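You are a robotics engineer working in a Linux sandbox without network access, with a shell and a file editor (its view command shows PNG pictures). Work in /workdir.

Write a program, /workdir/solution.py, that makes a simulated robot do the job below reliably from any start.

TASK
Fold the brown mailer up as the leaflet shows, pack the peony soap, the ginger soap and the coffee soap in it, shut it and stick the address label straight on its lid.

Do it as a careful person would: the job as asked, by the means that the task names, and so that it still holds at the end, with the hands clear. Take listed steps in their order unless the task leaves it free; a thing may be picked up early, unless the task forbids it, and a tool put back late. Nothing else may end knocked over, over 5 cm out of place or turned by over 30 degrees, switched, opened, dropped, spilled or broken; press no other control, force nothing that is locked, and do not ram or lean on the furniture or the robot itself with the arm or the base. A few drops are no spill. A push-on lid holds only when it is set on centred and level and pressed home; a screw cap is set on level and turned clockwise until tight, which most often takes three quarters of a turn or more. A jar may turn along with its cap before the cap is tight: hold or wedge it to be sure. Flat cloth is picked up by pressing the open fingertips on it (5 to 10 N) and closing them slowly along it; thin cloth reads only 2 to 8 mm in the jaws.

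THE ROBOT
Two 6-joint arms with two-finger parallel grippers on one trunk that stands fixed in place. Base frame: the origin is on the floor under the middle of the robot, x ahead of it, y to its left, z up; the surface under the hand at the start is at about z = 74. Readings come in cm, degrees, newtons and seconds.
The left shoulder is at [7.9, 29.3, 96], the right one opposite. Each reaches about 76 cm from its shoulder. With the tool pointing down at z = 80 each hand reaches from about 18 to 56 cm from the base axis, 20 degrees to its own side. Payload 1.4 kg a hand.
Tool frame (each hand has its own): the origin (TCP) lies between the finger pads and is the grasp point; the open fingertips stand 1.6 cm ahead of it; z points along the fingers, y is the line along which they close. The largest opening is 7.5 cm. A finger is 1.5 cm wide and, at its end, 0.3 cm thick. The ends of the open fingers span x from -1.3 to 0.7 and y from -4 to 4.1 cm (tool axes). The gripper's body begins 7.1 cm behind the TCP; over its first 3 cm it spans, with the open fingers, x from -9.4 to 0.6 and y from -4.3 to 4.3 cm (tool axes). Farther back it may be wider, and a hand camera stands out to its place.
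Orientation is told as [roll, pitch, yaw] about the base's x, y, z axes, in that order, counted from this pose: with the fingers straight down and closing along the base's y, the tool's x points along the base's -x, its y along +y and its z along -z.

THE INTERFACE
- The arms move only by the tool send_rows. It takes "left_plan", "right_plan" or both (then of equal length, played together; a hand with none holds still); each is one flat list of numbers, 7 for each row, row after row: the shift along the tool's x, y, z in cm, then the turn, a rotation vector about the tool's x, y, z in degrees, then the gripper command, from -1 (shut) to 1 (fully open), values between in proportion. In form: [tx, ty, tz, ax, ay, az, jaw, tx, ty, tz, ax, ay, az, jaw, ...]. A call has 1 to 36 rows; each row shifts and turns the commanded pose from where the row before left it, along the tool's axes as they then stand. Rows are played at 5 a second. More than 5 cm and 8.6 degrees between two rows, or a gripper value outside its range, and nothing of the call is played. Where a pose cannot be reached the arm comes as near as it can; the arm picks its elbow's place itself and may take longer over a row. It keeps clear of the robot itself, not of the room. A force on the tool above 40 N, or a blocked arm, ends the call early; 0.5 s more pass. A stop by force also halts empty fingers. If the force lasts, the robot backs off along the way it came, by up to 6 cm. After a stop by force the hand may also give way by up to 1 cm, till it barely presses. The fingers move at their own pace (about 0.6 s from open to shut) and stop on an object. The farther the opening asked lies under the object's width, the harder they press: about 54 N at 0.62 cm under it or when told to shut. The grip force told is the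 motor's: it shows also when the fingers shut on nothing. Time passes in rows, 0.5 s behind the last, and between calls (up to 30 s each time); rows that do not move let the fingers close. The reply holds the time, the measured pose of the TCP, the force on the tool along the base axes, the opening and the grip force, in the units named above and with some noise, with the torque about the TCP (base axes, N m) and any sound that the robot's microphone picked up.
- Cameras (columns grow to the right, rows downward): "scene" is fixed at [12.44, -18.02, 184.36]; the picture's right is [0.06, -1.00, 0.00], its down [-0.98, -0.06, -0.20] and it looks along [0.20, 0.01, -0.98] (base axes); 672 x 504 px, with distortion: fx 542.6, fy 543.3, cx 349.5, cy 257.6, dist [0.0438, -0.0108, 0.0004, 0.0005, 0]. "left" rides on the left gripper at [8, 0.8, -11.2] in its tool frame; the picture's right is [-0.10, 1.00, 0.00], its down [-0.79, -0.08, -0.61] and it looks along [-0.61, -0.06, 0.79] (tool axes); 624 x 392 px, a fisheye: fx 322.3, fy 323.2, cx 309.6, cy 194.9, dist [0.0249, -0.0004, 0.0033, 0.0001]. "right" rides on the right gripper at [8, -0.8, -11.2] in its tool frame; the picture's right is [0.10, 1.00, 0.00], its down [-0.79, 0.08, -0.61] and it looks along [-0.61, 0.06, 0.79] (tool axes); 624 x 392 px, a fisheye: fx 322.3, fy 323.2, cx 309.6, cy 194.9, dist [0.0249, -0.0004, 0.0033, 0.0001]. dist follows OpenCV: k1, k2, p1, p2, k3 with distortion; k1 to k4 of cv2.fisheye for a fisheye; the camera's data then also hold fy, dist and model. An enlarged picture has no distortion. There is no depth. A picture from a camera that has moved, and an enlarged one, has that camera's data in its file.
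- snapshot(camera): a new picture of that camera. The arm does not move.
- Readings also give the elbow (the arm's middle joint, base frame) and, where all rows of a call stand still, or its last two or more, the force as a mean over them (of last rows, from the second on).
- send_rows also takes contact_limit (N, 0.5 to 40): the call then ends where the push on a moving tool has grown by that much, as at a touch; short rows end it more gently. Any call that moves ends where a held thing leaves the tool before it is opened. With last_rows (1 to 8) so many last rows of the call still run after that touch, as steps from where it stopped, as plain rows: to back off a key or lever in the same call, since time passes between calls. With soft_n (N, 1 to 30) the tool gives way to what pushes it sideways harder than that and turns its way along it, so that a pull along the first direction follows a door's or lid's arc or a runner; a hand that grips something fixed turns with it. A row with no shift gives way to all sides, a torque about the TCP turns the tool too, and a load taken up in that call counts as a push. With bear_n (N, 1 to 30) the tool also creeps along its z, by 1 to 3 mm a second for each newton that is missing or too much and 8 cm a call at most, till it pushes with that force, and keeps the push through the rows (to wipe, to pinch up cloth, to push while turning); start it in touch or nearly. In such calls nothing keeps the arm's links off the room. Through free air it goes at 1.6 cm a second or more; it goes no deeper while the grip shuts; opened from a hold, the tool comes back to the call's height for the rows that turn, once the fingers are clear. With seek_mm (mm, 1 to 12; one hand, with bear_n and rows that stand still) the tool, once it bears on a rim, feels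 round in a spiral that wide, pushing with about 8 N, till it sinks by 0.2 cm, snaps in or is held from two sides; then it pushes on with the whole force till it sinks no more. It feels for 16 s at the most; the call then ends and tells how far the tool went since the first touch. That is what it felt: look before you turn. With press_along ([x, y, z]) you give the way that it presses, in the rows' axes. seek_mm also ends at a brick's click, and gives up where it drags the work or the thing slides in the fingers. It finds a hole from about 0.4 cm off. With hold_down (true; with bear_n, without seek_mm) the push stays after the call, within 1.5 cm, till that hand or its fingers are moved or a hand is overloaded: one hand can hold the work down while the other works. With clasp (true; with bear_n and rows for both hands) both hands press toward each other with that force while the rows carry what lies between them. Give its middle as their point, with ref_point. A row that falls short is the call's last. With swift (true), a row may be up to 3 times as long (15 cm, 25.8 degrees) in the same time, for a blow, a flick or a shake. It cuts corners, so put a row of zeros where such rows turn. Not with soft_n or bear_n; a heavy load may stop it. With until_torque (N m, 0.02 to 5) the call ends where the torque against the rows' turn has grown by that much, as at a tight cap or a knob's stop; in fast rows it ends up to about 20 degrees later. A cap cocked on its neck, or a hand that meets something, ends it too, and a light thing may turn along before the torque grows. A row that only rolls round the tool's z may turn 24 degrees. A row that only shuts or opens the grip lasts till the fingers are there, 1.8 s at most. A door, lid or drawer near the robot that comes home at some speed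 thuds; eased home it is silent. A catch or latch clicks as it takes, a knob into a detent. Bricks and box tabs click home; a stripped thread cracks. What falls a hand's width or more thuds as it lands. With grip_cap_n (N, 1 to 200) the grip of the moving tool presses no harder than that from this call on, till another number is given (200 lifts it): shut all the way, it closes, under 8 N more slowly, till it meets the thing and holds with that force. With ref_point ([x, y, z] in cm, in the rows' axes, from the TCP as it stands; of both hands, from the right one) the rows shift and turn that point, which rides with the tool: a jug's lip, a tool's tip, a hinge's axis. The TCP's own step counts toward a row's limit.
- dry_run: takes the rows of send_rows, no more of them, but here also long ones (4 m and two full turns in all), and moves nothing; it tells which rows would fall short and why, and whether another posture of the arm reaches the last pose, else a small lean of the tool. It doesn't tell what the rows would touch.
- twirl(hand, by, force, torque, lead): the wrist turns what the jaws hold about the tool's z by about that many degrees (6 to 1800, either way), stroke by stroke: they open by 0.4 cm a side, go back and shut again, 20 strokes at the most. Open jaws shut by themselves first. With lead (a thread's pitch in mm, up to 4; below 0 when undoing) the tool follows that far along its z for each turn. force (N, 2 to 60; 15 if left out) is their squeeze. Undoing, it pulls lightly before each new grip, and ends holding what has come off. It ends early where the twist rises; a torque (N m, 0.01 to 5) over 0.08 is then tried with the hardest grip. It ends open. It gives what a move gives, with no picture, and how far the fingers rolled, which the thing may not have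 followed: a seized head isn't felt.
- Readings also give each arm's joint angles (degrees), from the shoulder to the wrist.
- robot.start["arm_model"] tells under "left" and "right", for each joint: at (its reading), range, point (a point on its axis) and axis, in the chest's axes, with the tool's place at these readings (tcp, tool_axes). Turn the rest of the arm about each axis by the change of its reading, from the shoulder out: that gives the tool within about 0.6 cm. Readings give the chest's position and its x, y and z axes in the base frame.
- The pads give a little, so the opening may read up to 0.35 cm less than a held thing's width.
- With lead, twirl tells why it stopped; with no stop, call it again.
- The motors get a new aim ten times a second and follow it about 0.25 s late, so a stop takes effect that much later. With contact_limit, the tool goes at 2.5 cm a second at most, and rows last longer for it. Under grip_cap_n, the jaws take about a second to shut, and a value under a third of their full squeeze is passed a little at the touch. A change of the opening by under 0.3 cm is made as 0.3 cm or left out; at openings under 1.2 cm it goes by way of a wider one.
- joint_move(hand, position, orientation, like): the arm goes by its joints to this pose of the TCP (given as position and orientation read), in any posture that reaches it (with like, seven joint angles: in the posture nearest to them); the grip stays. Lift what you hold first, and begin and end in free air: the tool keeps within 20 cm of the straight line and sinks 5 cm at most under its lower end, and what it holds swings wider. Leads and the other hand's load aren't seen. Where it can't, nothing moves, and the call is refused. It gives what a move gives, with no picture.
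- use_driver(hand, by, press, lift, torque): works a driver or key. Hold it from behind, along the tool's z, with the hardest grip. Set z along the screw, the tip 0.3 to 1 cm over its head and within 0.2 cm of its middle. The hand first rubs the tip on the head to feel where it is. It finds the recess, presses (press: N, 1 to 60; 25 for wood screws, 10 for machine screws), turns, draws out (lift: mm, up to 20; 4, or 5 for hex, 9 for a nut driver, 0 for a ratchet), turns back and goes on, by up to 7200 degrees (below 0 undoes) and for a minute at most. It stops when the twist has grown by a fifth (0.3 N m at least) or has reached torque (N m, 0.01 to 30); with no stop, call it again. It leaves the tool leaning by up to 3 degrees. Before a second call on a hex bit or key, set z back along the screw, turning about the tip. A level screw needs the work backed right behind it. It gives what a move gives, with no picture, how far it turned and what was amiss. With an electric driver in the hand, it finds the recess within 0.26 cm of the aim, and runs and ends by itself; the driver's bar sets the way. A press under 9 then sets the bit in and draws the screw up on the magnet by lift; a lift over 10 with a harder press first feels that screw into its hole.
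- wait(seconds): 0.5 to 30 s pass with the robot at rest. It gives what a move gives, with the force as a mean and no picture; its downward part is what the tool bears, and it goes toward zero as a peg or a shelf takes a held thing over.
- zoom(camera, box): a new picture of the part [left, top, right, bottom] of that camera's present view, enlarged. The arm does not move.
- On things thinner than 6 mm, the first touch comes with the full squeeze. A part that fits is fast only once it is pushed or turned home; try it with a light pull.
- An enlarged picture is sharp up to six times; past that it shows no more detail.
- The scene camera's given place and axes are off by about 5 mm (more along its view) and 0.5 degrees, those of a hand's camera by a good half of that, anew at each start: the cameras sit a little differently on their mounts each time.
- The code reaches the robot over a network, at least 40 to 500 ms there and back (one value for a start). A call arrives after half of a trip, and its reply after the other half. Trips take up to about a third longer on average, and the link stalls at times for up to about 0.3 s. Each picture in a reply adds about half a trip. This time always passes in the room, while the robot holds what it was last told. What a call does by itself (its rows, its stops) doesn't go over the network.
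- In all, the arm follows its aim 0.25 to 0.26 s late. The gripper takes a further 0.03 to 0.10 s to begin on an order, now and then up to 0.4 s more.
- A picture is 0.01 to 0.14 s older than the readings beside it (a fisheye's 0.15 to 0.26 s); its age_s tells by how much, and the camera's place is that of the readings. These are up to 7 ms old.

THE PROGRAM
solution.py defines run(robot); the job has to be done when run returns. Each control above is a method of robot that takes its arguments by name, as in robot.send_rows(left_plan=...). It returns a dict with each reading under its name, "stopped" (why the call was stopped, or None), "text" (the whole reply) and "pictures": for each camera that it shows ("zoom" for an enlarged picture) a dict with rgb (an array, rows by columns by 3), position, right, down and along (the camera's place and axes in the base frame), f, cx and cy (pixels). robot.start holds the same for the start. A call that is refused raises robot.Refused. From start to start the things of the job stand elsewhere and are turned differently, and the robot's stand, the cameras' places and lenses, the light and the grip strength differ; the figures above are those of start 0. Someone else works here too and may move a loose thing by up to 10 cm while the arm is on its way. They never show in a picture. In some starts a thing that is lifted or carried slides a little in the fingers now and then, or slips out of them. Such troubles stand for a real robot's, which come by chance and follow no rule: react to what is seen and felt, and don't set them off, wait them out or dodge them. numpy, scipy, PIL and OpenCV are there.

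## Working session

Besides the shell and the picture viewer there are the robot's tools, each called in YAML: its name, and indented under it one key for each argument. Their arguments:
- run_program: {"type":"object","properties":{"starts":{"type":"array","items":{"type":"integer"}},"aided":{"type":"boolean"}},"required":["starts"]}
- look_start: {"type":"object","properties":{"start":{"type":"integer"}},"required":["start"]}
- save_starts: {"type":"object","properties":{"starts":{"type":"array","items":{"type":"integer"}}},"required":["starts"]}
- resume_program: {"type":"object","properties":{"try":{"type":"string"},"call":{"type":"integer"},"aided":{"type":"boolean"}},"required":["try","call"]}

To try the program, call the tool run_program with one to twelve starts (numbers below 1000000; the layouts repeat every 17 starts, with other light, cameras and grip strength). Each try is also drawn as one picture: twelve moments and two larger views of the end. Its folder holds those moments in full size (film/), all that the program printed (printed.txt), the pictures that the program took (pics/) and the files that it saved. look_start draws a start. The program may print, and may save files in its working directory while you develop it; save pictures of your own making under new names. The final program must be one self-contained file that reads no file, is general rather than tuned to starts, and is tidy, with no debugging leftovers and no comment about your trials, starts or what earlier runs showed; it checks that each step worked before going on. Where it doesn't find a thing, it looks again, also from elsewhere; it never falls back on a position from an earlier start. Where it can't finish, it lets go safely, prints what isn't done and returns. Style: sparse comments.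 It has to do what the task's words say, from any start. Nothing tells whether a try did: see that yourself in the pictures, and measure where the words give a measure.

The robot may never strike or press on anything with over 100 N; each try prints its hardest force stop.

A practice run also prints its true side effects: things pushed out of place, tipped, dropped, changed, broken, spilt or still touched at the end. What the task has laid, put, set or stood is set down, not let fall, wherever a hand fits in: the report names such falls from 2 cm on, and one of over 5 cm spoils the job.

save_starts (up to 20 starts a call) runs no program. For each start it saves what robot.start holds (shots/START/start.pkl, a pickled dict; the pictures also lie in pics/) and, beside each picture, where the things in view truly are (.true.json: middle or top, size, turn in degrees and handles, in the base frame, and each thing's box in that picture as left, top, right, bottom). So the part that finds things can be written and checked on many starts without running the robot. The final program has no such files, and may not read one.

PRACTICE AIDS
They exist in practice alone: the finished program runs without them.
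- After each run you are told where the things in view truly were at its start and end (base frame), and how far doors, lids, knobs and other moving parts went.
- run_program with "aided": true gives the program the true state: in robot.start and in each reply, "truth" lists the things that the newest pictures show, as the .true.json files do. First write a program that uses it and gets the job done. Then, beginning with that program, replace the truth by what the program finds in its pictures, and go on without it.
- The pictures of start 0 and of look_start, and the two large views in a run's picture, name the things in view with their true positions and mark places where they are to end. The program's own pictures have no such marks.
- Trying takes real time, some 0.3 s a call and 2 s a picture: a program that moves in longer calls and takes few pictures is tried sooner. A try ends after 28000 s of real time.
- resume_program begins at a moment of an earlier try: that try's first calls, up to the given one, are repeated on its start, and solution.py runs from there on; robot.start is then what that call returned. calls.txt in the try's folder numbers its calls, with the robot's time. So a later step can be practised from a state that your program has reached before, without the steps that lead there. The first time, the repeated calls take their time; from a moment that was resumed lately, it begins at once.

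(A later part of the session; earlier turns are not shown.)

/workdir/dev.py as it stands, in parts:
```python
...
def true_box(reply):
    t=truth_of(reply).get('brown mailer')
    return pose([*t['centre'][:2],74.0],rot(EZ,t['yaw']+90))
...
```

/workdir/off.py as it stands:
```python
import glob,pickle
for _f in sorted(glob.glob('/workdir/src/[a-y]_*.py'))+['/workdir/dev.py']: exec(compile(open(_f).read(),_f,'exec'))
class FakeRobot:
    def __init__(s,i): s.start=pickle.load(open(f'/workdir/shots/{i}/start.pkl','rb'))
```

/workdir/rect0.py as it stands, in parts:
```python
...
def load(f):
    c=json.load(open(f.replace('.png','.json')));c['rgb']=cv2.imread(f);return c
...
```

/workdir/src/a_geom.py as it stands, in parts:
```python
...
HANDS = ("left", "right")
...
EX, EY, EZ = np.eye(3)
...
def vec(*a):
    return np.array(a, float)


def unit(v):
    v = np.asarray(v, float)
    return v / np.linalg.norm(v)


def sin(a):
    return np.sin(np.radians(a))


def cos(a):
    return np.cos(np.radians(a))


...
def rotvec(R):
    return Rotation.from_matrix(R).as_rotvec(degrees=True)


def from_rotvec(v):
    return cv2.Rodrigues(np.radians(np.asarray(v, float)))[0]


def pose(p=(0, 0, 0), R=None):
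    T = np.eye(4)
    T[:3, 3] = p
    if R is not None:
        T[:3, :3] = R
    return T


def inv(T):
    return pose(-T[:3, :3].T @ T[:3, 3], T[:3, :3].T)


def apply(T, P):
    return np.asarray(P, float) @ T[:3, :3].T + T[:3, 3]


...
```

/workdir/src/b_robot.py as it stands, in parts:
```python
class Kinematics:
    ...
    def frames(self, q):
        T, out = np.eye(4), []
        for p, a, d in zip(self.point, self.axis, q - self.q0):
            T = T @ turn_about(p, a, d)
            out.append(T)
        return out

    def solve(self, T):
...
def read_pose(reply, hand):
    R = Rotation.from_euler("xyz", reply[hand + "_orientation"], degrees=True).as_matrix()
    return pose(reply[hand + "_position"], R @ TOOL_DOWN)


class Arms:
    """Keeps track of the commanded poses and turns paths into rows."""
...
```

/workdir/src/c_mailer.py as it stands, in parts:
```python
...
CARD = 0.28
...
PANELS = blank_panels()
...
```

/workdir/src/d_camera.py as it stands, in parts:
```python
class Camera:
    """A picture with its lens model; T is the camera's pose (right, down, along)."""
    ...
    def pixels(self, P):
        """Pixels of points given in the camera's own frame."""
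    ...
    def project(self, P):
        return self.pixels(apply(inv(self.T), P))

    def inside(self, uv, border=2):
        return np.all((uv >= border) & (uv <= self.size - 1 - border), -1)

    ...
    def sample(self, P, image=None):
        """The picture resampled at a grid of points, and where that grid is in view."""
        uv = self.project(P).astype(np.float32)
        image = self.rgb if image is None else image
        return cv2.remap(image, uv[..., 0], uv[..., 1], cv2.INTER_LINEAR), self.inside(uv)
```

View /workdir/pics/a.png

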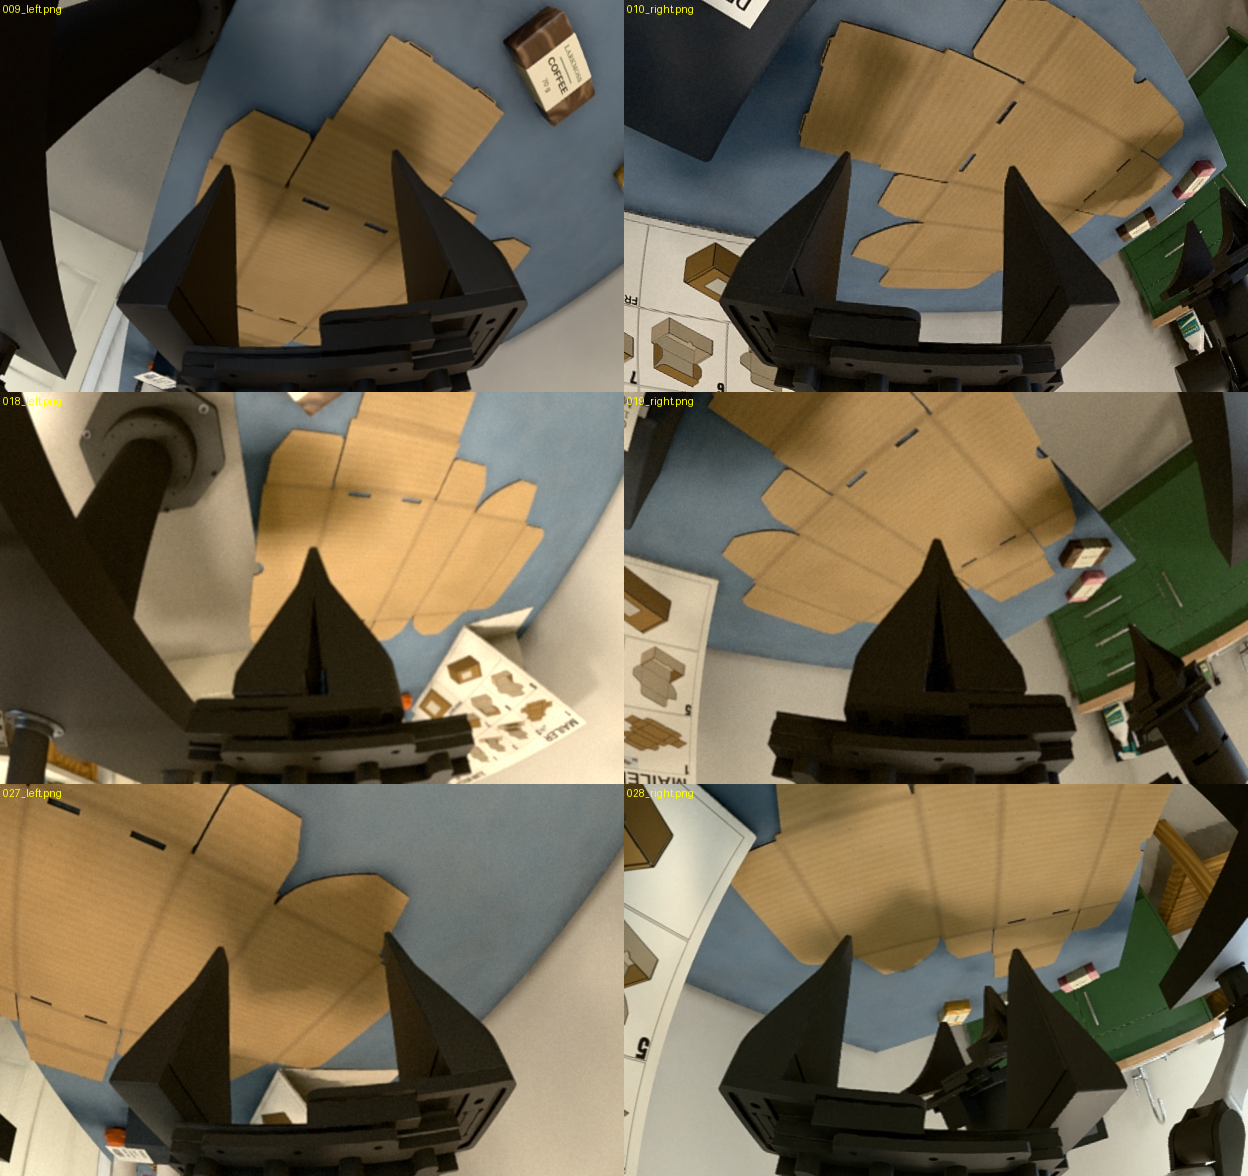

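```bash
cd /workdir; cat > ana2.py <<'E'
exec(open('/workdir/off.py').read())
def outline_points(step=.7):
    P=[];N=[]
    polys={n:np.array(p[3],float) for n,p in PANELS.items()}
    for n,poly in polys.items():
        area=cv2.contourArea(poly.astype(np.float32),oriented=True)
        for a,b in zip(poly,np.roll(poly,-1,0)):
            L=np.linalg.norm(b-a);t=(b-a)/L;nn=np.sign(area)*vec(t[1],-t[0]);k=max(1,int(L/step))
            for s in (np.arange(k)+.5)/k:
                p=a+s*(b-a);o=p+nn*.7
                if any(cv2.pointPolygonTest(q.astype(np.float32),tuple(map(float,x)),False)>=0 for q in polys.values() for x in (o,p+nn*.35)): continue
                P.append([*p,CARD]);N.append([*nn,0])
    return np.array(P),np.array(N)
P0,N0=outline_points()
def pnp(pic,B):
    cam=Camera(pic);T0=cam.T.copy()
    im=cv2.GaussianBlur(cam.rgb.astype(np.float32),(0,0),.8)
    w=(im[...,0]-im[...,2])/(im.sum(2)+60)
    dark=cv2.dilate((im.max(2)<55).astype(np.uint8),np.ones((3,3)))
    dark=cv2.dilate(cv2.morphologyEx(dark,cv2.MORPH_OPEN,np.ones((9,9))),np.ones((5,5)))
    x=np.zeros(6)
    def TT(x): return T0@pose(x[:3],from_rotvec(x[3:]))
    for R in (45,35,25,15,10,6,4,3):
        cam.T=TT(x);P=apply(B,P0);N=N0@B[:3,:3].T
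        facing=np.einsum('ij,ij->i',cam.T[:3,3]-P,N)>0
        P=P-np.outer(facing,EZ*CARD)
        uv=cam.project(P);t=cam.project(P+.1*np.cross(EZ,N))-uv;t/=np.linalg.norm(t,axis=1,keepdims=True)
        n=np.c_[t[:,1],-t[:,0]];n*=np.sign(np.einsum('ij,ij->i',n,cam.project(P+.1*N)-uv))[:,None]
        s=np.arange(-R-2,R+2.01,.5);G=(uv[:,None]+n[:,None]*s[None,:,None]).astype(np.float32)
        pr=cv2.remap(w,G[...,0],G[...,1],cv2.INTER_LINEAR,borderMode=cv2.BORDER_REPLICATE);dk=cv2.remap(dark,G[...,0],G[...,1],cv2.INTER_NEAREST)
        g=(pr[:,:-8]-pr[:,8:])*(dk[:,4:-4]==0);k=g.argmax(1);val=g.max(1);d=s[4:-4][k]
        tgt=uv+n*d[:,None];ok=(val>.1)&cam.inside(tgt,4)&cam.inside(uv,4)
        def res(x):
            e=np.einsum('ij,ij->i',cam.pixels(apply(inv(TT(x)),P[ok]))-tgt[ok],n[ok])
            return np.r_[e,x[:3]*R/10,x[3:]*R/40]
        r=optimize.least_squares(res,x,loss='cauchy',f_scale=R/4);x=r.x
    e=r.fun[:-6]
    return TT(x),T0,(abs(e)<1).sum(),len(e),np.sqrt(np.diag(np.linalg.inv(r.jac.T@r.jac)))*.7
if __name__=='__main__':
  out=[]
  for st in (7,3,10):
    D=pickle.load(open(f'runs/015_start{st}/log.pkl','rb'));B=true_box(D['start'])
    for h in HANDS:
        for L in D['log']:
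            if 'pics' not in L: continue
            T,T0,good,n,sd=pnp(L['pics'][h],B);H=read_pose(L['r2'],h);Ht=T@inv(T0)@H;E=inv(H)@Ht
            q=np.array(L['r2'][h+'_joint angles'])[[0,1,3,4,5,6]]
            print(st,h[0],good,n,'dp',(Ht[:3,3]-H[:3,3]),'dw',rotvec(Ht[:3,:3]@H[:3,:3].T).round(1),'tool',E[:3,3],rotvec(E[:3,:3]).round(1),q.round())
            out.append(dict(st=st,h=h,H=H,Ht=Ht,q=q,good=good,n=n,q0=L['q0'][h],aim=L['aim'][h]))
  pickle.dump(out,open('pnp.pkl','wb'))
E
time python3 ana2.py
```

```text
7 l 77 87 dp [-0.12 -0.06 -0.35] dw [ 0.3 -0.7  2.6] tool [ 0.03 -0.11  0.36] [-0.9 -0.3 -2.5] [ 24.  19. 115.  46.  86. -33.]
7 l 104 112 dp [ 0.13 -0.05 -0.3 ] dw [ 0.1 -0.5  2.7] tool [-0.11 -0.02  0.31] [-0.3 -0.7 -2.6] [13. 26. 98. 51. 87. 11.]
7 l 111 113 dp [-0.07 -0.29 -0.31] dw [ 0.3 -0.6  2.5] tool [ 0.02 -0.28  0.32] [-0.6 -0.7 -2.5] [15. 44. 67. 64. 86.  0.]
7 l 128 133 dp [ 0.03 -0.02 -0.32] dw [-0.6  0.1  2.6] tool [0.09 0.04 0.3 ] [-0.4 -0.5 -2.6] [20. 27. 98. 29. 85. 18.]
7 l 172 185 dp [ 0.16 -0.23 -0.33] dw [ 0.6 -0.6  2.4] tool [-0.18 -0.18  0.35] [-0.5 -0.9 -2.4] [12. 28. 86. 66. 82. 10.]
7 l 155 161 dp [-0.25  0.21 -0.28] dw [-0.4  1.   2.6] tool [ 0.33 -0.26  0.07] [-0.5  0.2 -2.7] [ 16.  22. 110.  25.  65. -64.]
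7 l 147 147 dp [-0.29 -0.28 -0.21] dw [-0.3 -0.4  2.6] tool [-0.01 -0.42  0.18] [-0.6 -0.3 -2.5] [ 16.  43.  65.  62.  88. -37.]
7 l 183 194 dp [-0.11 -0.07 -0.3 ] dw [0.8 0.9 2.1] tool [0.13 0.02 0.29] [-0.6  0.1 -2.3] [ 16.  15. 113.  48.  56. -30.]
7 l 158 164 dp [-0.3  -0.14 -0.28] dw [-1.   0.6  2.4] tool [ 0.13 -0.38  0.16] [-0.4 -0.1 -2.6] [ 14.  19. 111.  20.  75. -47.]
7 l 155 158 dp [-0.06  0.23 -0.33] dw [-1.   0.2  2.6] tool [ 0.32 -0.13  0.23] [-0.5 -0.2 -2.7] [ 26.   6. 131.  20.  85. -59.]
7 l 140 145 dp [-0.21 -0.17 -0.28] dw [0.3 0.1 2.6] tool [ 0.08 -0.23  0.3 ] [-0.7 -0.1 -2.5] [ 12.  36.  79.  60.  77. -33.]
7 l 114 122 dp [-0.01 -0.32 -0.27] dw [ 0.3 -0.7  2.5] tool [-0.07 -0.3   0.27] [-0.5 -0.6 -2.5] [13. 32. 89. 58. 89. -3.]
7 l 158 163 dp [-0.2   0.09 -0.24] dw [-0.  -0.5  2.5] tool [ 0.02 -0.23  0.23] [-0.5  0.2 -2.5] [ 22.  25. 100.  53.  89. -86.]
7 l 157 158 dp [-0.21 -0.08 -0.33] dw [ 0.3 -0.1  2.5] tool [ 0.09 -0.18  0.35] [-0.7 -0.  -2.5] [ 14.  29.  87.  62.  79. -47.]
7 r 203 215 dp [-0.36  0.28  0.02] dw [ 1. -1. -0.] tool [0.21 0.4  0.03] [-0.5 -1.3 -0.2] [ 12.  25. 105.  42.  75. -12.]
7 r 162 164 dp [-0.34 -0.02 -0.01] dw [ 1.1 -0.5  0.2] tool [-0.09  0.32 -0.07] [ 0.8 -0.9 -0.1] [ 27.  26. 104.  34.  85. -81.]
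7 r 126 135 dp [-0.47  0.13 -0.18] dw [ 1.3 -0.6 -0.1] tool [0.05 0.5  0.15] [ 0.1 -1.5  0.2] [ 18.  42.  79.  56.  89. -52.]
7 r 118 120 dp [-0.65  0.26 -0.06] dw [ 0.9 -0.7  0.2] tool [ 0.41  0.56 -0.12] [-0.5 -1.1  0. ] [24. 45. 63. 52. 91. -7.]
7 r 170 178 dp [-0.27 -0.09 -0.06] dw [ 1.1 -0.8 -0.3] tool [0.18 0.23 0.04] [ 0.5 -1.3  0.1] [ 24.  21. 102.  52.  79. -49.]
7 r 144 151 dp [-0.33  0.15 -0.07] dw [ 1.4 -0.6  0. ] tool [-0.    0.37  0.05] [-0.  -1.5  0. ] [ 23.  18. 118.  38.  87. -44.]
7 r 131 134 dp [-0.35  0.19  0.1 ] dw [ 0.7 -0.7  0.3] tool [ 0.32  0.15 -0.22] [-1.  -0.4 -0.1] [ 25.  19. 115.  11.  90.  41.]
7 r 112 116 dp [-0.35  0.2  -0.  ] dw [ 1.  -0.9  0.2] tool [ 0.28  0.29 -0.02] [-0.7 -1.1 -0.2] [15. 35. 94. 34. 80.  2.]
7 r 144 155 dp [-0.1   0.08  0.02] dw [ 1.1 -1.4 -0.6] tool [0.08 0.09 0.04] [-0.9 -1.7 -0.4] [16. 38. 87. 62. 61.  5.]
7 r 174 186 dp [-0.3   0.12  0.03] dw [ 0.9 -0.6  0.3] tool [ 0.18  0.24 -0.12] [-0.6 -0.9 -0.1] [ 30.  15. 130.   3.  88.   6.]
7 r 136 152 dp [-0.3   0.22 -0.16] dw [ 0.8 -0.6 -0.5] tool [0.24 0.26 0.19] [-0.7 -0.8  0.4] [28. 48. 60. 74. 86. 18.]
7 r 169 179 dp [-0.31  0.26 -0.01] dw [ 1.2 -0.9 -0.1] tool [ 0.21  0.35 -0.01] [-0.8 -1.3  0.2] [ 21.  12. 117.  38.  86.   2.]
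7 r 167 170 dp [-0.49  0.13 -0.1 ] dw [ 1.2 -0.6  0.4] tool [ 0.17  0.49 -0.06] [-0.2 -1.4 -0.1] [ 24.  18. 104.  35.  88. -32.]
7 r 169 171 dp [-0.42 -0.1  -0.21] dw [ 1.1 -0.4  0.1] tool [0.21 0.43 0.03] [ 0.2 -1.2  0.2] [ 30.  18. 101.  39.  91. -48.]
3 l 162 172 dp [-0.25 -0.06 -0.83] dw [ 2.3 -4.9 -7.2] tool [0.22 0.32 0.78] [-3.7  0.5  8.2] [ -9.  43.  70.  83.  62. -32.]
3 l 133 137 dp [ 0.3  -0.41  0.47] dw [ 3.4 -3.9 -6.2] tool [-0.55  0.26 -0.32] [-2.9  1.9  7.4] [ 13.  -5. 126.  48.  80. -65.]
3 l 135 148 dp [ 0.08 -0.41  0.7 ] dw [ 4.6 -4.8 -4.5] tool [-0.62  0.31 -0.41] [-2.6  2.1  7.4] [ 14.  -3. 137.  17.  75. -72.]
3 l 138 141 dp [ 0.13 -0.67  0.16] dw [ 2.4 -4.  -6.9] tool [-0.64  0.28 -0.04] [-2.   3.2  7.4] [ 13.  36.  77.  67.  79. -90.]
3 l 167 173 dp [ 0.17 -0.24  0.61] dw [ 4.5 -3.8 -5.4] tool [-0.37  0.33 -0.46] [-2.3  2.7  7.2] [  8.   1. 120.  40.  79. -80.]
3 l 169 175 dp [ 0.2  -0.55  0.4 ] dw [ 3.2 -3.1 -6.5] tool [-0.48  0.41 -0.34] [-1.5  3.4  6.9] [ 11.  24. 100.  52.  86. -98.]
3 l 159 175 dp [-0.16 -0.25  0.24] dw [ 4.3 -3.8 -5.2] tool [ 0.04 -0.3  -0.23] [-2.5 -2.4  6.9] [ 16.   8. 117.  34.  86.   9.]
3 l 149 162 dp [-0.01 -0.17 -0.25] dw [ 3.2 -4.7 -6.4] tool [-0.03 -0.06  0.29] [-3.6  0.1  7.8] [  7.  17. 106.  53.  68. -28.]
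3 l 123 128 dp [ 0.21 -0.36  0.14] dw [ 2.7 -3.7 -6.5] tool [-0.43  0.08 -0.07] [-3.2  1.4  7.2] [ 15.  30.  93.  52.  82. -55.]
3 l 134 139 dp [-0.06 -0.15  0.19] dw [ 4.4 -4.5 -5.1] tool [-0.13 -0.17 -0.14] [-3.4 -0.   7.3] [ 11.  21. 107.  31.  73. -28.]
3 l 114 116 dp [ 0.39 -0.43  0.26] dw [ 2.1 -3.  -6.8] tool [-0.53  0.25 -0.26] [-3.4  1.2  6.9] [ 20.  19. 107.  53.  89. -54.]
3 l 133 143 dp [ 0.13 -0.33  0.26] dw [ 3.9 -3.4 -6.4] tool [-0.4   0.09 -0.15] [-2.2  2.7  7.4] [  1.  22. 103.  47.  76. -79.]
3 l 119 127 dp [ 0.14 -0.36  0.23] dw [ 3.4 -3.3 -6.6] tool [-0.41 -0.09 -0.16] [-3.4  0.9  7.3] [  7.  19. 106.  48.  82. -48.]
3 l 134 135 dp [-0.13 -0.15 -0.01] dw [ 3.9 -4.6 -5.8] tool [ 0.   -0.19  0.06] [-3.7  0.7  7.5] [  7.  36.  83.  52.  69. -34.]
3 r 141 145 dp [ 0.57 -0.08 -0.16] dw [-0.2  1.5 -0. ] tool [-0.58 -0.13  0.08] [0.2 1.4 0.7] [ 8. 47. 73. 57. 62. 10.]
3 r 142 146 dp [ 0.69 -0.59 -0.47] dw [-1.5  1.5 -0. ] tool [-0.1  -0.97  0.33] [0.5 2.1 0.3] [ 37.  14. 104.  40.  78.   5.]
3 r 74 77 dp [ 0.68 -0.55 -0.34] dw [-1.1  1.6  0. ] tool [-0.31 -0.83  0.29] [0.3 1.9 0.2] [ 34.  31. 100.  41.  84.   7.]
3 r 128 130 dp [ 0.49 -0.39 -0.44] dw [-1.1  1.8  0.2] tool [-0.31 -0.49  0.51] [ 0.7  2.  -0.2] [28. 26. 97. 41. 91. 20.]
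3 r 127 131 dp [ 0.23 -0.07 -0.05] dw [-0.9  1.7  0. ] tool [-0.01 -0.25 -0.02] [-1.1  1.3  0.8] [ 23.  42.  86.  48.  62. -45.]
3 r 143 150 dp [ 0.59 -0.58 -0.53] dw [-1.2  1.7 -0.2] tool [-0.37 -0.8   0.42] [0.9 1.8 0.5] [29. 29. 91. 46. 80. 18.]
3 r 150 152 dp [ 0.57 -0.68 -0.51] dw [-0.9  1.7 -0.1] tool [-0.56 -0.77  0.36] [1.1 1.5 0.4] [22. 33. 85. 44. 77. 29.]
3 r 130 135 dp [-0.06 -0.08 -0.32] dw [-1.1  1.7  0.1] tool [0.18 0.07 0.28] [-1.9  0.6  0.6] [ 30.  16. 110.  49.  70. -73.]
3 r 130 137 dp [ 0.53 -0.5  -0.47] dw [-1.2  1.8  0.2] tool [-0.27 -0.7   0.43] [ 0.7  2.1 -0. ] [ 30.  24. 114.  23.  84.  18.]
3 r 132 138 dp [ 0.56 -0.34 -0.4 ] dw [-1.1  1.7  0.1] tool [-0.41 -0.51  0.4 ] [ 0.5  2.  -0. ] [32. 32. 85. 61. 89. 14.]
3 r 72 77 dp [ 0.04 -0.05 -0.48] dw [-1.3  1.6 -0.1] tool [ 0.05 -0.05  0.48] [-1.5  1.4  0.2] [ 34.  41.  86.  54.  90. -55.]
3 r 149 156 dp [ 0.08  0.1  -0.43] dw [-1.   1.5  0. ] tool [-0.09 -0.07  0.44] [-1.4  1.1 -0. ] [ 33.  21.  94.  64.  90. -54.]
3 r 122 124 dp [ 0.54 -0.48 -0.42] dw [-1.4  1.8 -0.2] tool [-0.02 -0.73  0.42] [-0.1  2.3  0.3] [32. 36. 80. 53. 87. -8.]
3 r 129 135 dp [-0.1   0.09 -0.56] dw [-1.1  1.9  0.1] tool [0.07 0.2  0.53] [-2.1  0.7  0.4] [ 25.  33.  77.  54.  76. -73.]
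10 l 108 111 dp [-0.13 -0.09 -0.34] dw [ 0.4 -2.3  2.1] tool [0.13 0.09 0.34] [ 0.  -3.  -0.9] [11. 55. 39. 78. 66. 23.]
10 l 115 123 dp [ 0.19 -0.39 -0.15] dw [-0.1 -2.8  2.1] tool [-0.43 -0.08  0.16] [-2.2 -1.8 -2. ] [ 21.  49.  73.  58.  89. -33.]
10 l 105 109 dp [ 0.02 -0.19  0.28] dw [-0.4 -2.9  2.6] tool [-0.22 -0.02 -0.25] [-2.9 -1.2 -2.4] [ 31.  70.  27.  74.  90. -38.]
10 l 169 172 dp [ 0.08 -0.47  0.22] dw [-0.8 -2.7  2.2] tool [-0.49 -0.14 -0.11] [-2.5 -1.8 -1.8] [ 29.  23.  89.  52.  87. -31.]
10 l 195 201 dp [ 0.25 -0.06  0.14] dw [ 0.2 -1.9  1.9] tool [-0.18  0.22 -0.06] [-2.6 -0.3 -0.5] [  8.  11. 116.  40.  58. -63.]
10 l 96 101 dp [ 0.05 -0.19 -0.24] dw [ 0.2 -3.3  2.1] tool [ 0.   -0.19  0.24] [ 1.  -3.2 -2.1] [18. 31. 96. 55. 89. 37.]
10 l 179 181 dp [ 0.19 -0.02  0.25] dw [-0.3 -2.6  2.5] tool [-0.19  0.14 -0.19] [-2.7 -1.7 -1.8] [ 20.  35.  79.  51.  79. -35.]
10 l 160 171 dp [ 0.2  -0.03 -0.35] dw [ 0.2 -2.9  2.2] tool [-0.22  0.04  0.33] [-0.1 -3.3 -1.6] [ 24.  23. 106.  50.  77.  23.]
10 l 159 161 dp [ 0.15 -0.41  0.09] dw [-0.8 -2.8  2.4] tool [-0.39  0.22 -0.03] [-3.1 -0.1 -2.1] [ 34.  47.  65.  62.  86. -64.]
10 l 117 123 dp [-0.04 -0.06 -0.53] dw [ 0.7 -2.2  1.8] tool [-0.04  0.19  0.5 ] [-0.4 -2.9 -0.7] [12. 54. 60. 68. 61. 14.]
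10 l 163 168 dp [ 0.35 -0.23  0.02] dw [-0.2 -2.3  2.4] tool [-0.31  0.27  0.08] [-2.9 -1.1 -1.2] [ 26.   8. 109.  51.  68. -44.]
10 l 162 174 dp [ 0.29 -0.11 -0.15] dw [-0.1 -2.8  2.3] tool [-0.3   0.06  0.17] [-1.4 -2.9 -1.8] [22. 27. 89. 60. 81. -6.]
10 l 155 161 dp [ 0.21 -0.07  0.17] dw [-0.2 -2.6  2.4] tool [-0.13  0.21 -0.14] [-3.1 -0.2 -1.6] [ 22.  40.  82.  49.  77. -64.]
10 l 163 175 dp [ 0.14 -0.27  0.04] dw [-1.  -2.9  2.4] tool [-0.26 -0.17  0.01] [-1.  -3.  -2.3] [ 35.  22. 104.  40.  93.   7.]
10 r 142 146 dp [-0.17 -0.37 -0.  ] dw [ 0.9  1.9 -2.2] tool [ 0.37  0.1  -0.11] [-1.2 -0.9  2.6] [ 10.  45.  70.  68.  69. -69.]
10 r 145 149 dp [-0.24 -0.32 -0.07] dw [ 0.6  1.8 -2.2] tool [ 0.4  -0.02  0.02] [-1.5  0.2  2.5] [ 22.  26. 104.  50.  77. -28.]
10 r 130 133 dp [-0.29 -0.29 -0.02] dw [ 0.9  2.  -2. ] tool [ 0.37  0.12 -0.12] [-1.3 -0.3  2.7] [ 12.  40.  70.  64.  65. -47.]
10 r 149 153 dp [-0.32  0.21 -0.2 ] dw [ 1.5  1.8 -1.7] tool [0.1  0.36 0.23] [-1.6 -0.4  2.3] [  7.  12. 122.  38.  71. -45.]
10 r 92 101 dp [-0.26 -0.12 -0.02] dw [ 0.9  1.8 -2.1] tool [0.25 0.13 0.02] [-1.7 -0.3  2.3] [ 13.  44.  84.  56.  74. -43.]
10 r 119 122 dp [-0.37 -0.09 -0.33] dw [ 0.9  2.  -1.3] tool [0.44 0.21 0.12] [-1.3  1.1  1.9] [ 20.  29.  97.  27.  87. -21.]
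10 r 114 118 dp [-0.33 -0.19 -0.24] dw [ 0.9  1.7 -2.3] tool [0.35 0.16 0.24] [-1.9  0.1  2.3] [ 18.  25. 102.  54.  88. -38.]
10 r 147 152 dp [-0.35 -0.01 -0.25] dw [ 1.1  1.7 -1.7] tool [0.29 0.26 0.19] [-1.6  0.4  2. ] [ 18.  16. 121.  32.  87. -29.]
10 r 117 123 dp [-0.25  0.14 -0.13] dw [ 1.1  1.6 -1.6] tool [0.3  0.06 0.09] [-0.5  1.3  2.1] [12. 30. 88. 47. 81. 25.]
10 r 98 101 dp [-0.09 -0.61 -0.4 ] dw [-0.1  1.7 -2.2] tool [0.55 0.29 0.39] [-1.6 -0.4  2.2] [ 38.  18. 104.  57.  90. -72.]
10 r 124 129 dp [-0.15 -0.18  0.13] dw [ 1.1  1.6 -2.2] tool [ 0.2   0.08 -0.16] [-1.4 -0.9  2.5] [  6.  43.  85.  59.  68. -56.]
10 r 145 150 dp [-0.27 -0.37 -0.6 ] dw [ 0.9  2.2 -1.3] tool [0.6  0.32 0.34] [-1.7  0.1  2.1] [ 24.   2. 136.  17.  83. -52.]
10 r 126 133 dp [-0.03 -0.01  0.04] dw [ 1.   1.8 -2.1] tool [ 0.03  0.   -0.04] [-0.9  1.1  2.6] [ 10.  26. 111.  40.  69.  19.]
10 r 163 168 dp [-0.3  -0.11 -0.24] dw [ 1.   2.1 -1.9] tool [0.29 0.22 0.16] [-1.2 -0.6  2.7] [ 12.   4. 119.  49.  63. -58.]
real	0m4.843s
user	0m4.690s
sys	0m0.243s
```

```bash
cd /workdir; cat > ana3.py <<'E'
exec(open('/workdir/off.py').read())
out=pickle.load(open('pnp.pkl','rb'))
for st in (7,3,10):
    D=pickle.load(open(f'runs/015_start{st}/log.pkl','rb'))
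    class R: start=D['start']
    A=Arms(R)
    for h in HANDS:
        K=A.kin[h];S=[o for o in out if o['st']==st and o['h']==h]
        for o in S:
            o['qm']=K.solve(o['H'])[0]; o['lag']=np.tanh((K.solve(o['aim'])[0]-o['qm'])/.3)
            F=K.frames(o['qm']);w=apply(F[-1]@K.tool0,[-3,0,-10])
            o['g']=np.array([np.cross(w-apply(F[j],K.point[j]),-EZ)@(F[j][:3,:3]@K.axis[j]) for j in range(6)])/30
        for name,use in (('joints',(1,0,0,0)),('joints+tool',(1,1,0,0)),('+flex',(1,1,1,0)),('+backlash',(1,1,0,1)),('all',(1,1,1,1))):
            def res(x):
                r=[]
                for o in S:
                    T=K.frames(o['qm']+x[:6]+use[2]*x[12:18]*o['g']+use[3]*x[18:24]*o['lag'])[-1]@K.tool0@pose(use[1]*x[6:9],from_rotvec(use[1]*x[9:12]))
                    r+=[*(T[:3,3]-o['Ht'][:3,3])/.06,*rotvec(T[:3,:3]@o['Ht'][:3,:3].T)/.12]
                return np.r_[r,x/np.r_[[3]*6,[1]*3,[.3]*3,[1]*6,[.3]*6]]
            r=optimize.least_squares(res,np.zeros(24));e=r.fun[:-24].reshape(-1,6)*np.r_[[.06]*3,[.12]*3]
            print(st,h[0],name.ljust(12),'rms',e.std(0),'q',r.x[:6].round(1),'t',r.x[6:12],*(['flex',r.x[12:18].round(1)] if use[2] else []),*(['bl',r.x[18:]] if use[3] else []))
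E
time python3 ana3.py
```

```text
7 l joints       rms [0.12 0.11 0.05 0.13 0.15 0.1 ] q [ 0.2 -0.2  1.  -1.3  0.5  2.8] t [0. 0. 0. 0. 0. 0.]
7 l joints+tool  rms [0.1  0.11 0.05 0.11 0.13 0.1 ] q [ 0.2  0.   0.7 -1.1  0.6  2.7] t [ 0.02 -0.05 -0.04  0.01 -0.25 -0.03]
7 l +flex        rms [0.09 0.11 0.05 0.1  0.1  0.1 ] q [ 0.2  0.1  0.1 -1.   0.6  2.7] t [ 0.03 -0.05  0.06  0.01 -0.2  -0.03] flex [-0.  -0.1  0.7  0.3  1.5  0.4]
7 l +backlash    rms [0.08 0.04 0.04 0.07 0.12 0.06] q [ 0.1  0.1  0.6 -1.   0.6  2.7] t [ 0.04 -0.07 -0.01  0.02 -0.29 -0.03] bl [-0.24 -0.09 -0.07 -0.   -0.11 -0.1 ]
7 l all          rms [0.08 0.04 0.04 0.07 0.07 0.05] q [ 0.  -0.1  0.1 -0.8  0.5  2.6] t [ 0.05 -0.05  0.1  -0.02 -0.25 -0.03] flex [-0.  -0.   0.5  0.6  0.5  0.4] bl [-0.25 -0.08 -0.04 -0.03 -0.11 -0.11]
7 r joints       rms [0.19 0.11 0.11 0.2  0.21 0.17] q [ 0.  -1.3  2.2 -1.9 -0.7  0.2] t [0. 0. 0. 0. 0. 0.]
7 r joints+tool  rms [0.15 0.08 0.07 0.14 0.18 0.16] q [-0.1 -0.5  1.4 -1.6 -0.7  0. ] t [ 0.14  0.23 -0.18  0.03 -0.39 -0.  ]
7 r +flex        rms [0.13 0.08 0.06 0.13 0.15 0.16] q [-0.1 -1.7  1.1 -1.4 -0.6  0. ] t [ 0.13  0.19  0.03 -0.05 -0.31 -0.  ] flex [0.  0.6 0.4 0.7 1.  0.2]
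7 r +backlash    rms [0.12 0.06 0.06 0.15 0.15 0.12] q [-0.1 -0.5  1.3 -1.6 -0.7 -0. ] t [ 0.21  0.26 -0.16 -0.   -0.31 -0.  ] bl [-0.2  -0.08 -0.03  0.08 -0.08 -0.09]
7 r all          rms [0.1  0.06 0.06 0.13 0.12 0.12] q [-0.1 -1.6  1.1 -1.4 -0.6  0. ] t [ 0.19  0.23  0.04 -0.07 -0.27 -0.  ] flex [-0.   0.6  0.3  1.   0.1  0.3] bl [-0.2  -0.08 -0.04  0.01 -0.1  -0.07]
3 l joints       rms [0.11 0.21 0.26 0.28 0.25 0.12] q [ 2.2 -2.2  2.8 -2.9  3.3 -4.8] t [0. 0. 0. 0. 0. 0.]
3 l joints+tool  rms [0.17 0.17 0.21 0.26 0.23 0.12] q [ 2.1 -1.2  2.3 -3.2  3.3 -4.9] t [-0.03 -0.29 -0.39 -0.2  -0.11  0.05]
3 l +flex        rms [0.14 0.17 0.1  0.24 0.28 0.11] q [ 2.  -3.3  4.6 -2.9  3.2 -5. ] t [-0.06 -0.27 -0.07 -0.1  -0.02  0.05] flex [ 0.   1.3 -2.8  3.1  1.9  0.4]
3 l +backlash    rms [0.16 0.14 0.19 0.24 0.25 0.07] q [ 2.1 -1.1  2.3 -3.3  3.4 -4.9] t [-0.06 -0.33 -0.45 -0.15 -0.17  0.05] bl [-0.2  -0.04 -0.15 -0.06 -0.16 -0.03]
3 l all          rms [0.14 0.15 0.1  0.23 0.26 0.06] q [ 2.  -2.9  4.6 -3.   3.3 -5. ] t [-0.07 -0.29 -0.18 -0.12 -0.09  0.05] flex [ 0.   1.2 -2.8  3.1  1.1  0.4] bl [-0.18 -0.1  -0.11 -0.04 -0.15 -0.03]
3 r joints       rms [0.28 0.28 0.2  0.1  0.15 0.12] q [-0.6  2.4 -2.9  2.6  0.  -0.6] t [0. 0. 0. 0. 0. 0.]
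3 r joints+tool  rms [0.08 0.2  0.14 0.09 0.16 0.12] q [-0.7  1.1 -1.4  2.3  0.1 -0.7] t [-0.58 -0.05  0.32 -0.06  0.09 -0.01]
3 r +flex        rms [0.06 0.19 0.1  0.12 0.14 0.12] q [-0.7  2.4 -2.4  2.2  0.1 -0.7] t [-0.57 -0.03  0.26 -0.09  0.05 -0.01] flex [ 0.  -0.9  1.2  0.8 -0.6 -0.1]
3 r +backlash    rms [0.09 0.13 0.12 0.11 0.13 0.11] q [-0.8  1.3 -1.5  2.1  0.  -0.7] t [-0.47  0.01  0.2  -0.1   0.17 -0.01] bl [-0.28 -0.13 -0.06 -0.02  0.09 -0.17]
3 r all          rms [0.05 0.12 0.07 0.13 0.12 0.11] q [-0.8  2.7 -2.8  2.1  0.1 -0.8] t [-0.44  0.04  0.19 -0.13  0.14 -0.01] flex [ 0.  -1.   1.3  1.1  0.1 -0.2] bl [-0.31 -0.11 -0.06 -0.09  0.08 -0.21]
10 l joints       rms [0.3  0.18 0.22 0.17 0.16 0.12] q [ 0.4 -1.8  2.9 -3.9  1.3  2.5] t [0. 0. 0. 0. 0. 0.]
10 l joints+tool  rms [0.22 0.2  0.2  0.27 0.21 0.13] q [ 0.7 -1.3  2.4 -3.8  1.4  2.8] t [ 0.19  0.17 -0.21 -0.07 -0.28 -0.03]
10 l +flex        rms [0.22 0.19 0.12 0.24 0.24 0.12] q [ 0.7 -3.4  4.1 -3.6  1.3  2.8] t [ 0.16  0.18  0.06 -0.05 -0.18 -0.03] flex [ 0.   1.2 -1.8  2.   0.3  1. ]
10 l +backlash    rms [0.21 0.19 0.19 0.26 0.22 0.1 ] q [ 0.7 -1.5  2.6 -3.8  1.3  2.7] t [ 0.14  0.17 -0.16 -0.1  -0.27 -0.03] bl [-0.06  0.11  0.17  0.12 -0.    0.12]
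10 l all          rms [0.21 0.19 0.12 0.25 0.22 0.09] q [ 0.7 -3.5  4.  -3.7  1.4  2.8] t [ 0.14  0.19 -0.02 -0.02 -0.23 -0.03] flex [-0.   1.4 -1.7  1.5 -0.1  0.6] bl [-0.05 -0.09  0.04  0.08 -0.02  0.11]
10 r joints       rms [0.1  0.17 0.14 0.18 0.12 0.12] q [-0.8  0.6 -0.4  1.  -1.3  1.3] t [0. 0. 0. 0. 0. 0.]
10 r joints+tool  rms [0.11 0.14 0.13 0.18 0.11 0.13] q [-0.8  0.6 -0.8  1.3 -1.2  1.3] t [ 0.15  0.06  0.18 -0.14  0.09  0.01]
10 r +flex        rms [0.06 0.14 0.07 0.17 0.16 0.13] q [-0.8  1.8 -1.9  1.3 -1.2  1.3] t [ 0.19  0.07  0.13 -0.11  0.01  0.01] flex [ 0.  -0.9  1.2  0.2 -0.5 -0.5]
10 r +backlash    rms [0.1  0.09 0.1  0.18 0.11 0.07] q [-0.9  0.4 -0.7  1.3 -1.2  1.2] t [ 0.07  0.03  0.24 -0.14  0.04  0.01] bl [-0.26 -0.1  -0.06  0.01  0.05 -0.09]
10 r all          rms [0.06 0.09 0.06 0.17 0.13 0.07] q [-0.8  1.2 -1.7  1.5 -1.1  1.3] t [ 0.1   0.02  0.27 -0.15 -0.04  0.01] flex [ 0.  -0.6  1.1  0.6 -0.7 -0.3] bl [-0.26 -0.05 -0.04 -0.06  0.03 -0.08]
real	0m11.763s
user	0m11.560s
sys	0m0.065s
```

```bash
cd /workdir; cat > ana4.py <<'E'
exec(open('/workdir/off.py').read())
D=pickle.load(open(f'runs/015_start7/log.pkl','rb'))
L=[l for l in D['log'] if 'pics' in l]
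ims=[]
for k in (0,1):
    l=L[k+2];cam=Camera(l['pics']['right']);H=read_pose(l['r2'],'right');print(l['r2']['right_width'],(inv(H)@cam.T)[:3,3])
    y,z=np.meshgrid(np.arange(-9,9,.025),np.arange(3,-10,-.025))
    im,ok=cam.sample(apply(H,np.stack([0*y+.6,y,z],-1)))
    im=(255*(im/255.)**.5).astype(np.uint8)
    for v in range(-9,9): cv2.line(im,(int((v+9)*40),0),(int((v+9)*40),519),(255,0,0) if v==0 else (255,255,0),1) if v%2==0 else None
    for v in range(-10,3): cv2.line(im,(0,int((3-v)*40)),(719,int((3-v)*40)),(255,0,0) if v==0 else (255,255,0),1) if v%2==0 else None
    ims.append(im)
cv2.imwrite('pics/a.png',np.hstack(ims)[...,::-1])
E
python3 ana4.py
```

```text
7.5 [  8.05  -0.78 -11.09]
0.0 [  8.04  -0.78 -11.12]
```

View /workdir/pics/a.png

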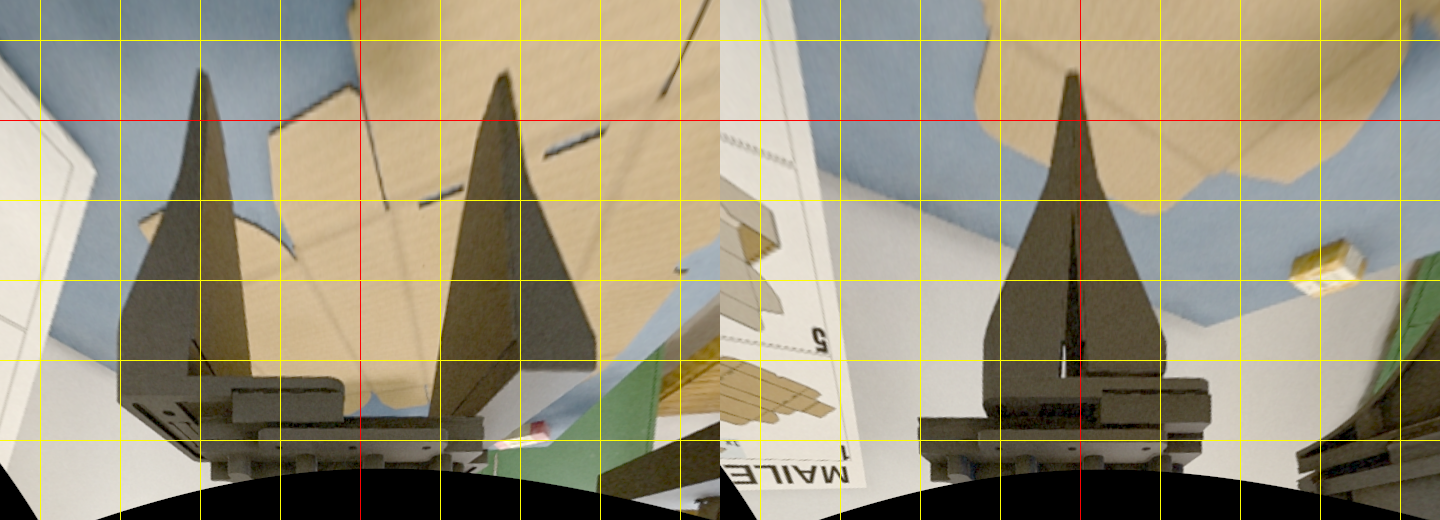

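```bash
cd /workdir; cat > ana5.py <<'E'
exec(open('/workdir/off.py').read())
out=pickle.load(open('pnp.pkl','rb'))
sets=[]
for st in (7,3,10):
    D=pickle.load(open(f'runs/015_start{st}/log.pkl','rb'))
    class R: start=D['start']
    A=Arms(R)
    for h in HANDS:
        K=A.kin[h];S=[o for o in out if o['st']==st and o['h']==h];feat={};Y=[]
        for o in S:
            q=K.solve(o['H'])[0]; lag=np.tanh((K.solve(o['aim'])[0]-q)/.3)
            F=K.frames(q);T=F[-1]@K.tool0;w=apply(T,[-3,0,-10]);p=T[:3,3]
            ax=np.array([F[j][:3,:3]@K.axis[j] for j in range(6)]);pt=np.array([apply(F[j],K.point[j]) for j in range(6)])
            g=np.array([np.cross(w-pt[j],-EZ)@ax[j] for j in range(6)])/30
            scr=lambda a,c:np.r_[np.radians(1)*np.cross(a,p-c),a]
            J=np.array([scr(ax[j],pt[j]) for j in range(6)]).T
            cam=apply(T,[8,0,-11])
            f=dict(off=J,gain=J*np.radians(q-[20,25,100,45,85,0]),sin=np.c_[J*sin(q),J*cos(q)],sin2=np.c_[J*sin(2*q),J*cos(2*q)],flex=J*g,lag=J*lag,tool=np.r_[T[:3,:3],np.zeros((3,3))],
              camrot=np.array([scr(a,cam) for a in T[:3,:3].T]).T,base=np.r_[np.eye(3),np.zeros((3,3))],
              link=np.array([np.r_[unit(pt[j+1]-pt[j]),0,0,0] for j in (1,2,3)]).T,
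              axes=np.array([scr(F[j][:3,k],pt[j]) for j in range(6) for k in range(3)]).T)
            for k,v in f.items(): feat.setdefault(k,[]).append(v)
            Y.append(np.r_[o['Ht'][:3,3]-p,rotvec(o['Ht'][:3,:3]@T[:3,:3].T)])
        sets.append(({k:np.vstack(v) for k,v in feat.items()},np.concatenate(Y)))
names=list(sets[0][0])
def cov(f,s,ns): return sum(si**2*f[k]@f[k].T for k,si in s.items())+np.diag(np.tile([ns[0]**2]*3+[ns[1]**2]*3,14))
def nll(z,use):
    s=dict(zip(use,np.exp(z)));t=0
    for f,y in sets:
        C=cov(f,s,np.exp(z[-2:]));t+=.5*y@np.linalg.solve(C,y)+.5*np.linalg.slogdet(C)[1]
    return t
for use in (['off','tool','camrot'],['off','tool','camrot','lag'],['off','tool','camrot','lag','gain'],['off','tool','camrot','lag','flex'],['off','tool','camrot','lag','link'],['off','tool','camrot','lag','axes'],['off','tool','camrot','lag','sin2'],names):
    r=optimize.minimize(nll,np.log([.5]*len(use)+[.1,.1]),args=(use,),method='L-BFGS-B',bounds=[(-6,2)]*(len(use)+2));s=dict(zip(use,np.exp(r.x)));E=[]
    for f,y in sets:
        Ci=np.linalg.inv(cov(f,s,np.exp(r.x[-2:])));a=Ci@y
        E+=[np.linalg.solve(Ci[6*i:6*i+6,6*i:6*i+6],a[6*i:6*i+6]) for i in range(14)]
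    print(round(r.fun),{k:round(float(v),2) for k,v in s.items()},np.exp(r.x[-2:]),'loo',np.std(E,0))
E
time python3 ana5.py
```

```text
-502 {'off': 1.85, 'tool': 0.22, 'camrot': 0.1} [0.19 0.15] loo [0.21 0.19 0.19 0.18 0.18 0.14]
-515 {'off': 1.84, 'tool': 0.22, 'camrot': 0.1, 'lag': 0.06} [0.18 0.14] loo [0.21 0.18 0.19 0.18 0.17 0.1 ]
-527 {'off': 1.86, 'tool': 0.2, 'camrot': 0.11, 'lag': 0.08, 'gain': 0.39} [0.14 0.14] loo [0.16 0.15 0.14 0.19 0.19 0.11]
-529 {'off': 1.94, 'tool': 0.21, 'camrot': 0.1, 'lag': 0.06, 'flex': 0.65} [0.17 0.13] loo [0.19 0.17 0.16 0.18 0.17 0.1 ]
-603 {'off': 1.59, 'tool': 0.19, 'camrot': 0.09, 'lag': 0.08, 'link': 0.39} [0.1  0.15] loo [0.1  0.13 0.1  0.2  0.19 0.11]
-525 {'off': 1.84, 'tool': 0.2, 'camrot': 0.0, 'lag': 0.06, 'axes': 0.26} [0.17 0.12] loo [0.19 0.16 0.18 0.18 0.16 0.1 ]
-524 {'off': 1.86, 'tool': 0.21, 'camrot': 0.11, 'lag': 0.07, 'sin2': 0.12} [0.16 0.14] loo [0.18 0.16 0.16 0.19 0.17 0.11]
-759 {'off': 1.57, 'gain': 0.0, 'sin': 0.0, 'sin2': 0.0, 'flex': 0.7, 'lag': 0.1, 'tool': 0.2, 'camrot': 0.0, 'base': 0.49, 'link': 0.18, 'axes': 0.12} [0.05 0.1 ] loo [0.06 0.06 0.07 0.16 0.13 0.09]
real	0m2.322s
user	0m4.012s
sys	0m0.136s
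```

```bash
cd /workdir; grep -rhoE "\|[^|]*(out of reach|short)[^|]*" runs/*/printed.txt | sort | uniq -c | head; head -5 runs/017_start7/calls.txt; python3 - <<'E'
import pickle
D=pickle.load(open('/workdir/runs/015_start7/log.pkl','rb'))
print(D['log'][0]['r1']['text']); print(D['log'][0]['r1'].keys()); print({k:v for k,v in D['log'][2]['pics']['left'].items() if k!='rgb'})
E
```

```text
      1 |left hand out of reach, approached as far as the arm can: row 1 (row 1: joint 4 at its end (1 is at the shoulder); short by 0.6 cm and 1.0 degrees) 
      1 |left hand out of reach, approached as far as the arm can: row 1 (row 1: the arm would meet the other arm; short by 0.8 cm and 0.0 degrees)
      1 |left hand out of reach, approached as far as the arm can: row 1 (row 1: the arm would meet the other arm; short by 1.4 cm and 1.0 degrees)
      2 |left hand out of reach, approached as far as the arm can: row 1 (row 1: the arm would meet the other arm; short by 1.6 cm and 1.0 degrees)
      1 |left hand out of reach, approached as far as the arm can: row 1 (row 1: the arm would meet the other arm; short by 1.7 cm and 2.0 degrees)
      1 |left hand out of reach, approached as far as the arm can: row 1 (row 1: the arm would meet the other arm; short by 1.9 cm and 2.0 degrees)
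      1 |left hand out of reach, approached as far as the arm can: row 1 (row 1: the arm would meet the other arm; short by 2.0 cm and 3.0 degrees)
      5 |left hand out of reach, approached as far as the arm can: row 1 (row 1: the arm would meet the robot's body; short by 0.7 cm and 0.0 degrees)
      3 |left hand out of reach, approached as far as the arm can: row 1 (row 1: the arm would meet the robot's body; short by 0.8 cm and 0.0 degrees)
      1 |left hand out of reach, approached as far as the arm can: row 1 (row 1: the arm would meet the robot's body; short by 1.1 cm and 0.0 degrees)
1 3.8 s send_rows
2 6.5 s send_rows
3 7.0 s snapshot
4 9.3 s send_rows
5 11.0 s send_rows
time: 2.5
left_position: [34.27, 17.22, 86.56]
left_orientation: [-2.2, -3.4, -55.1]
left_wrist_force: [0.0, 0.6, 2.4]
left_torque: [0.1, 0.04, 0.07]
left_width: 7.5
left_gripper_force: 0.2
left_joint angles: [26.3, 19.7, 0.0, 107.5, 50.8, 86.4, -28.8]
left_elbow: [15.79, 25.18, 120.88]
right_position: [40.18, -17.93, 85.76]
right_orientation: [12.7, -11.9, 24.4]
right_wrist_force: [-6.6, -2.7, -0.1]
right_torque: [-0.08, 0.03, 0.1]
right_width: 7.5
right_gripper_force: 0.0
right_joint angles: [14.0, 25.4, 0.0, 101.8, 43.4, 75.4, -10.5]
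right_elbow: [18.91, -26.82, 119.91]
left joints allow a turn about the tool's z of: [90.0, -160.0]
right joints allow a turn about the tool's z of: [130.0, -110.0]
chest position: [-0.02, -0.0, 95.99]
chest axes: [[1.0, 0.0, 0.0], [0.0, 1.0, 0.0], [0.0, 0.0, 1.0]]
dict_keys(['stopped', 'text', 'time', 'left_position', 'left_orientation', 'left_wrist_force', 'left_torque', 'left_width', 'left_gripper_force', 'left_joint angles', 'left_elbow', 'right_position', 'right_orientation', 'right_wrist_force', 'right_torque', 'right_width', 'right_gripper_force', 'right_joint angles', 'right_elbow', "left joints allow a turn about the tool's z of", "right joints allow a turn about the tool's z of", 'chest position', 'chest axes', 'truth'])
{'position': array([29.44, 27.37, 94.97]), 'right': array([ 0.8836,  0.4656, -0.0488]), 'down': array([ 0.3845, -0.6622,  0.6432]), 'along': array([ 0.2672, -0.5872, -0.764 ]), 'f': 322.3, 'cx': 309.6, 'cy': 194.9, 'fy': 323.2, 'dist': array([ 0.0249, -0.0004,  0.0033,  0.0001]), 'model': 'fisheye', 'age_s': 0.175}
```

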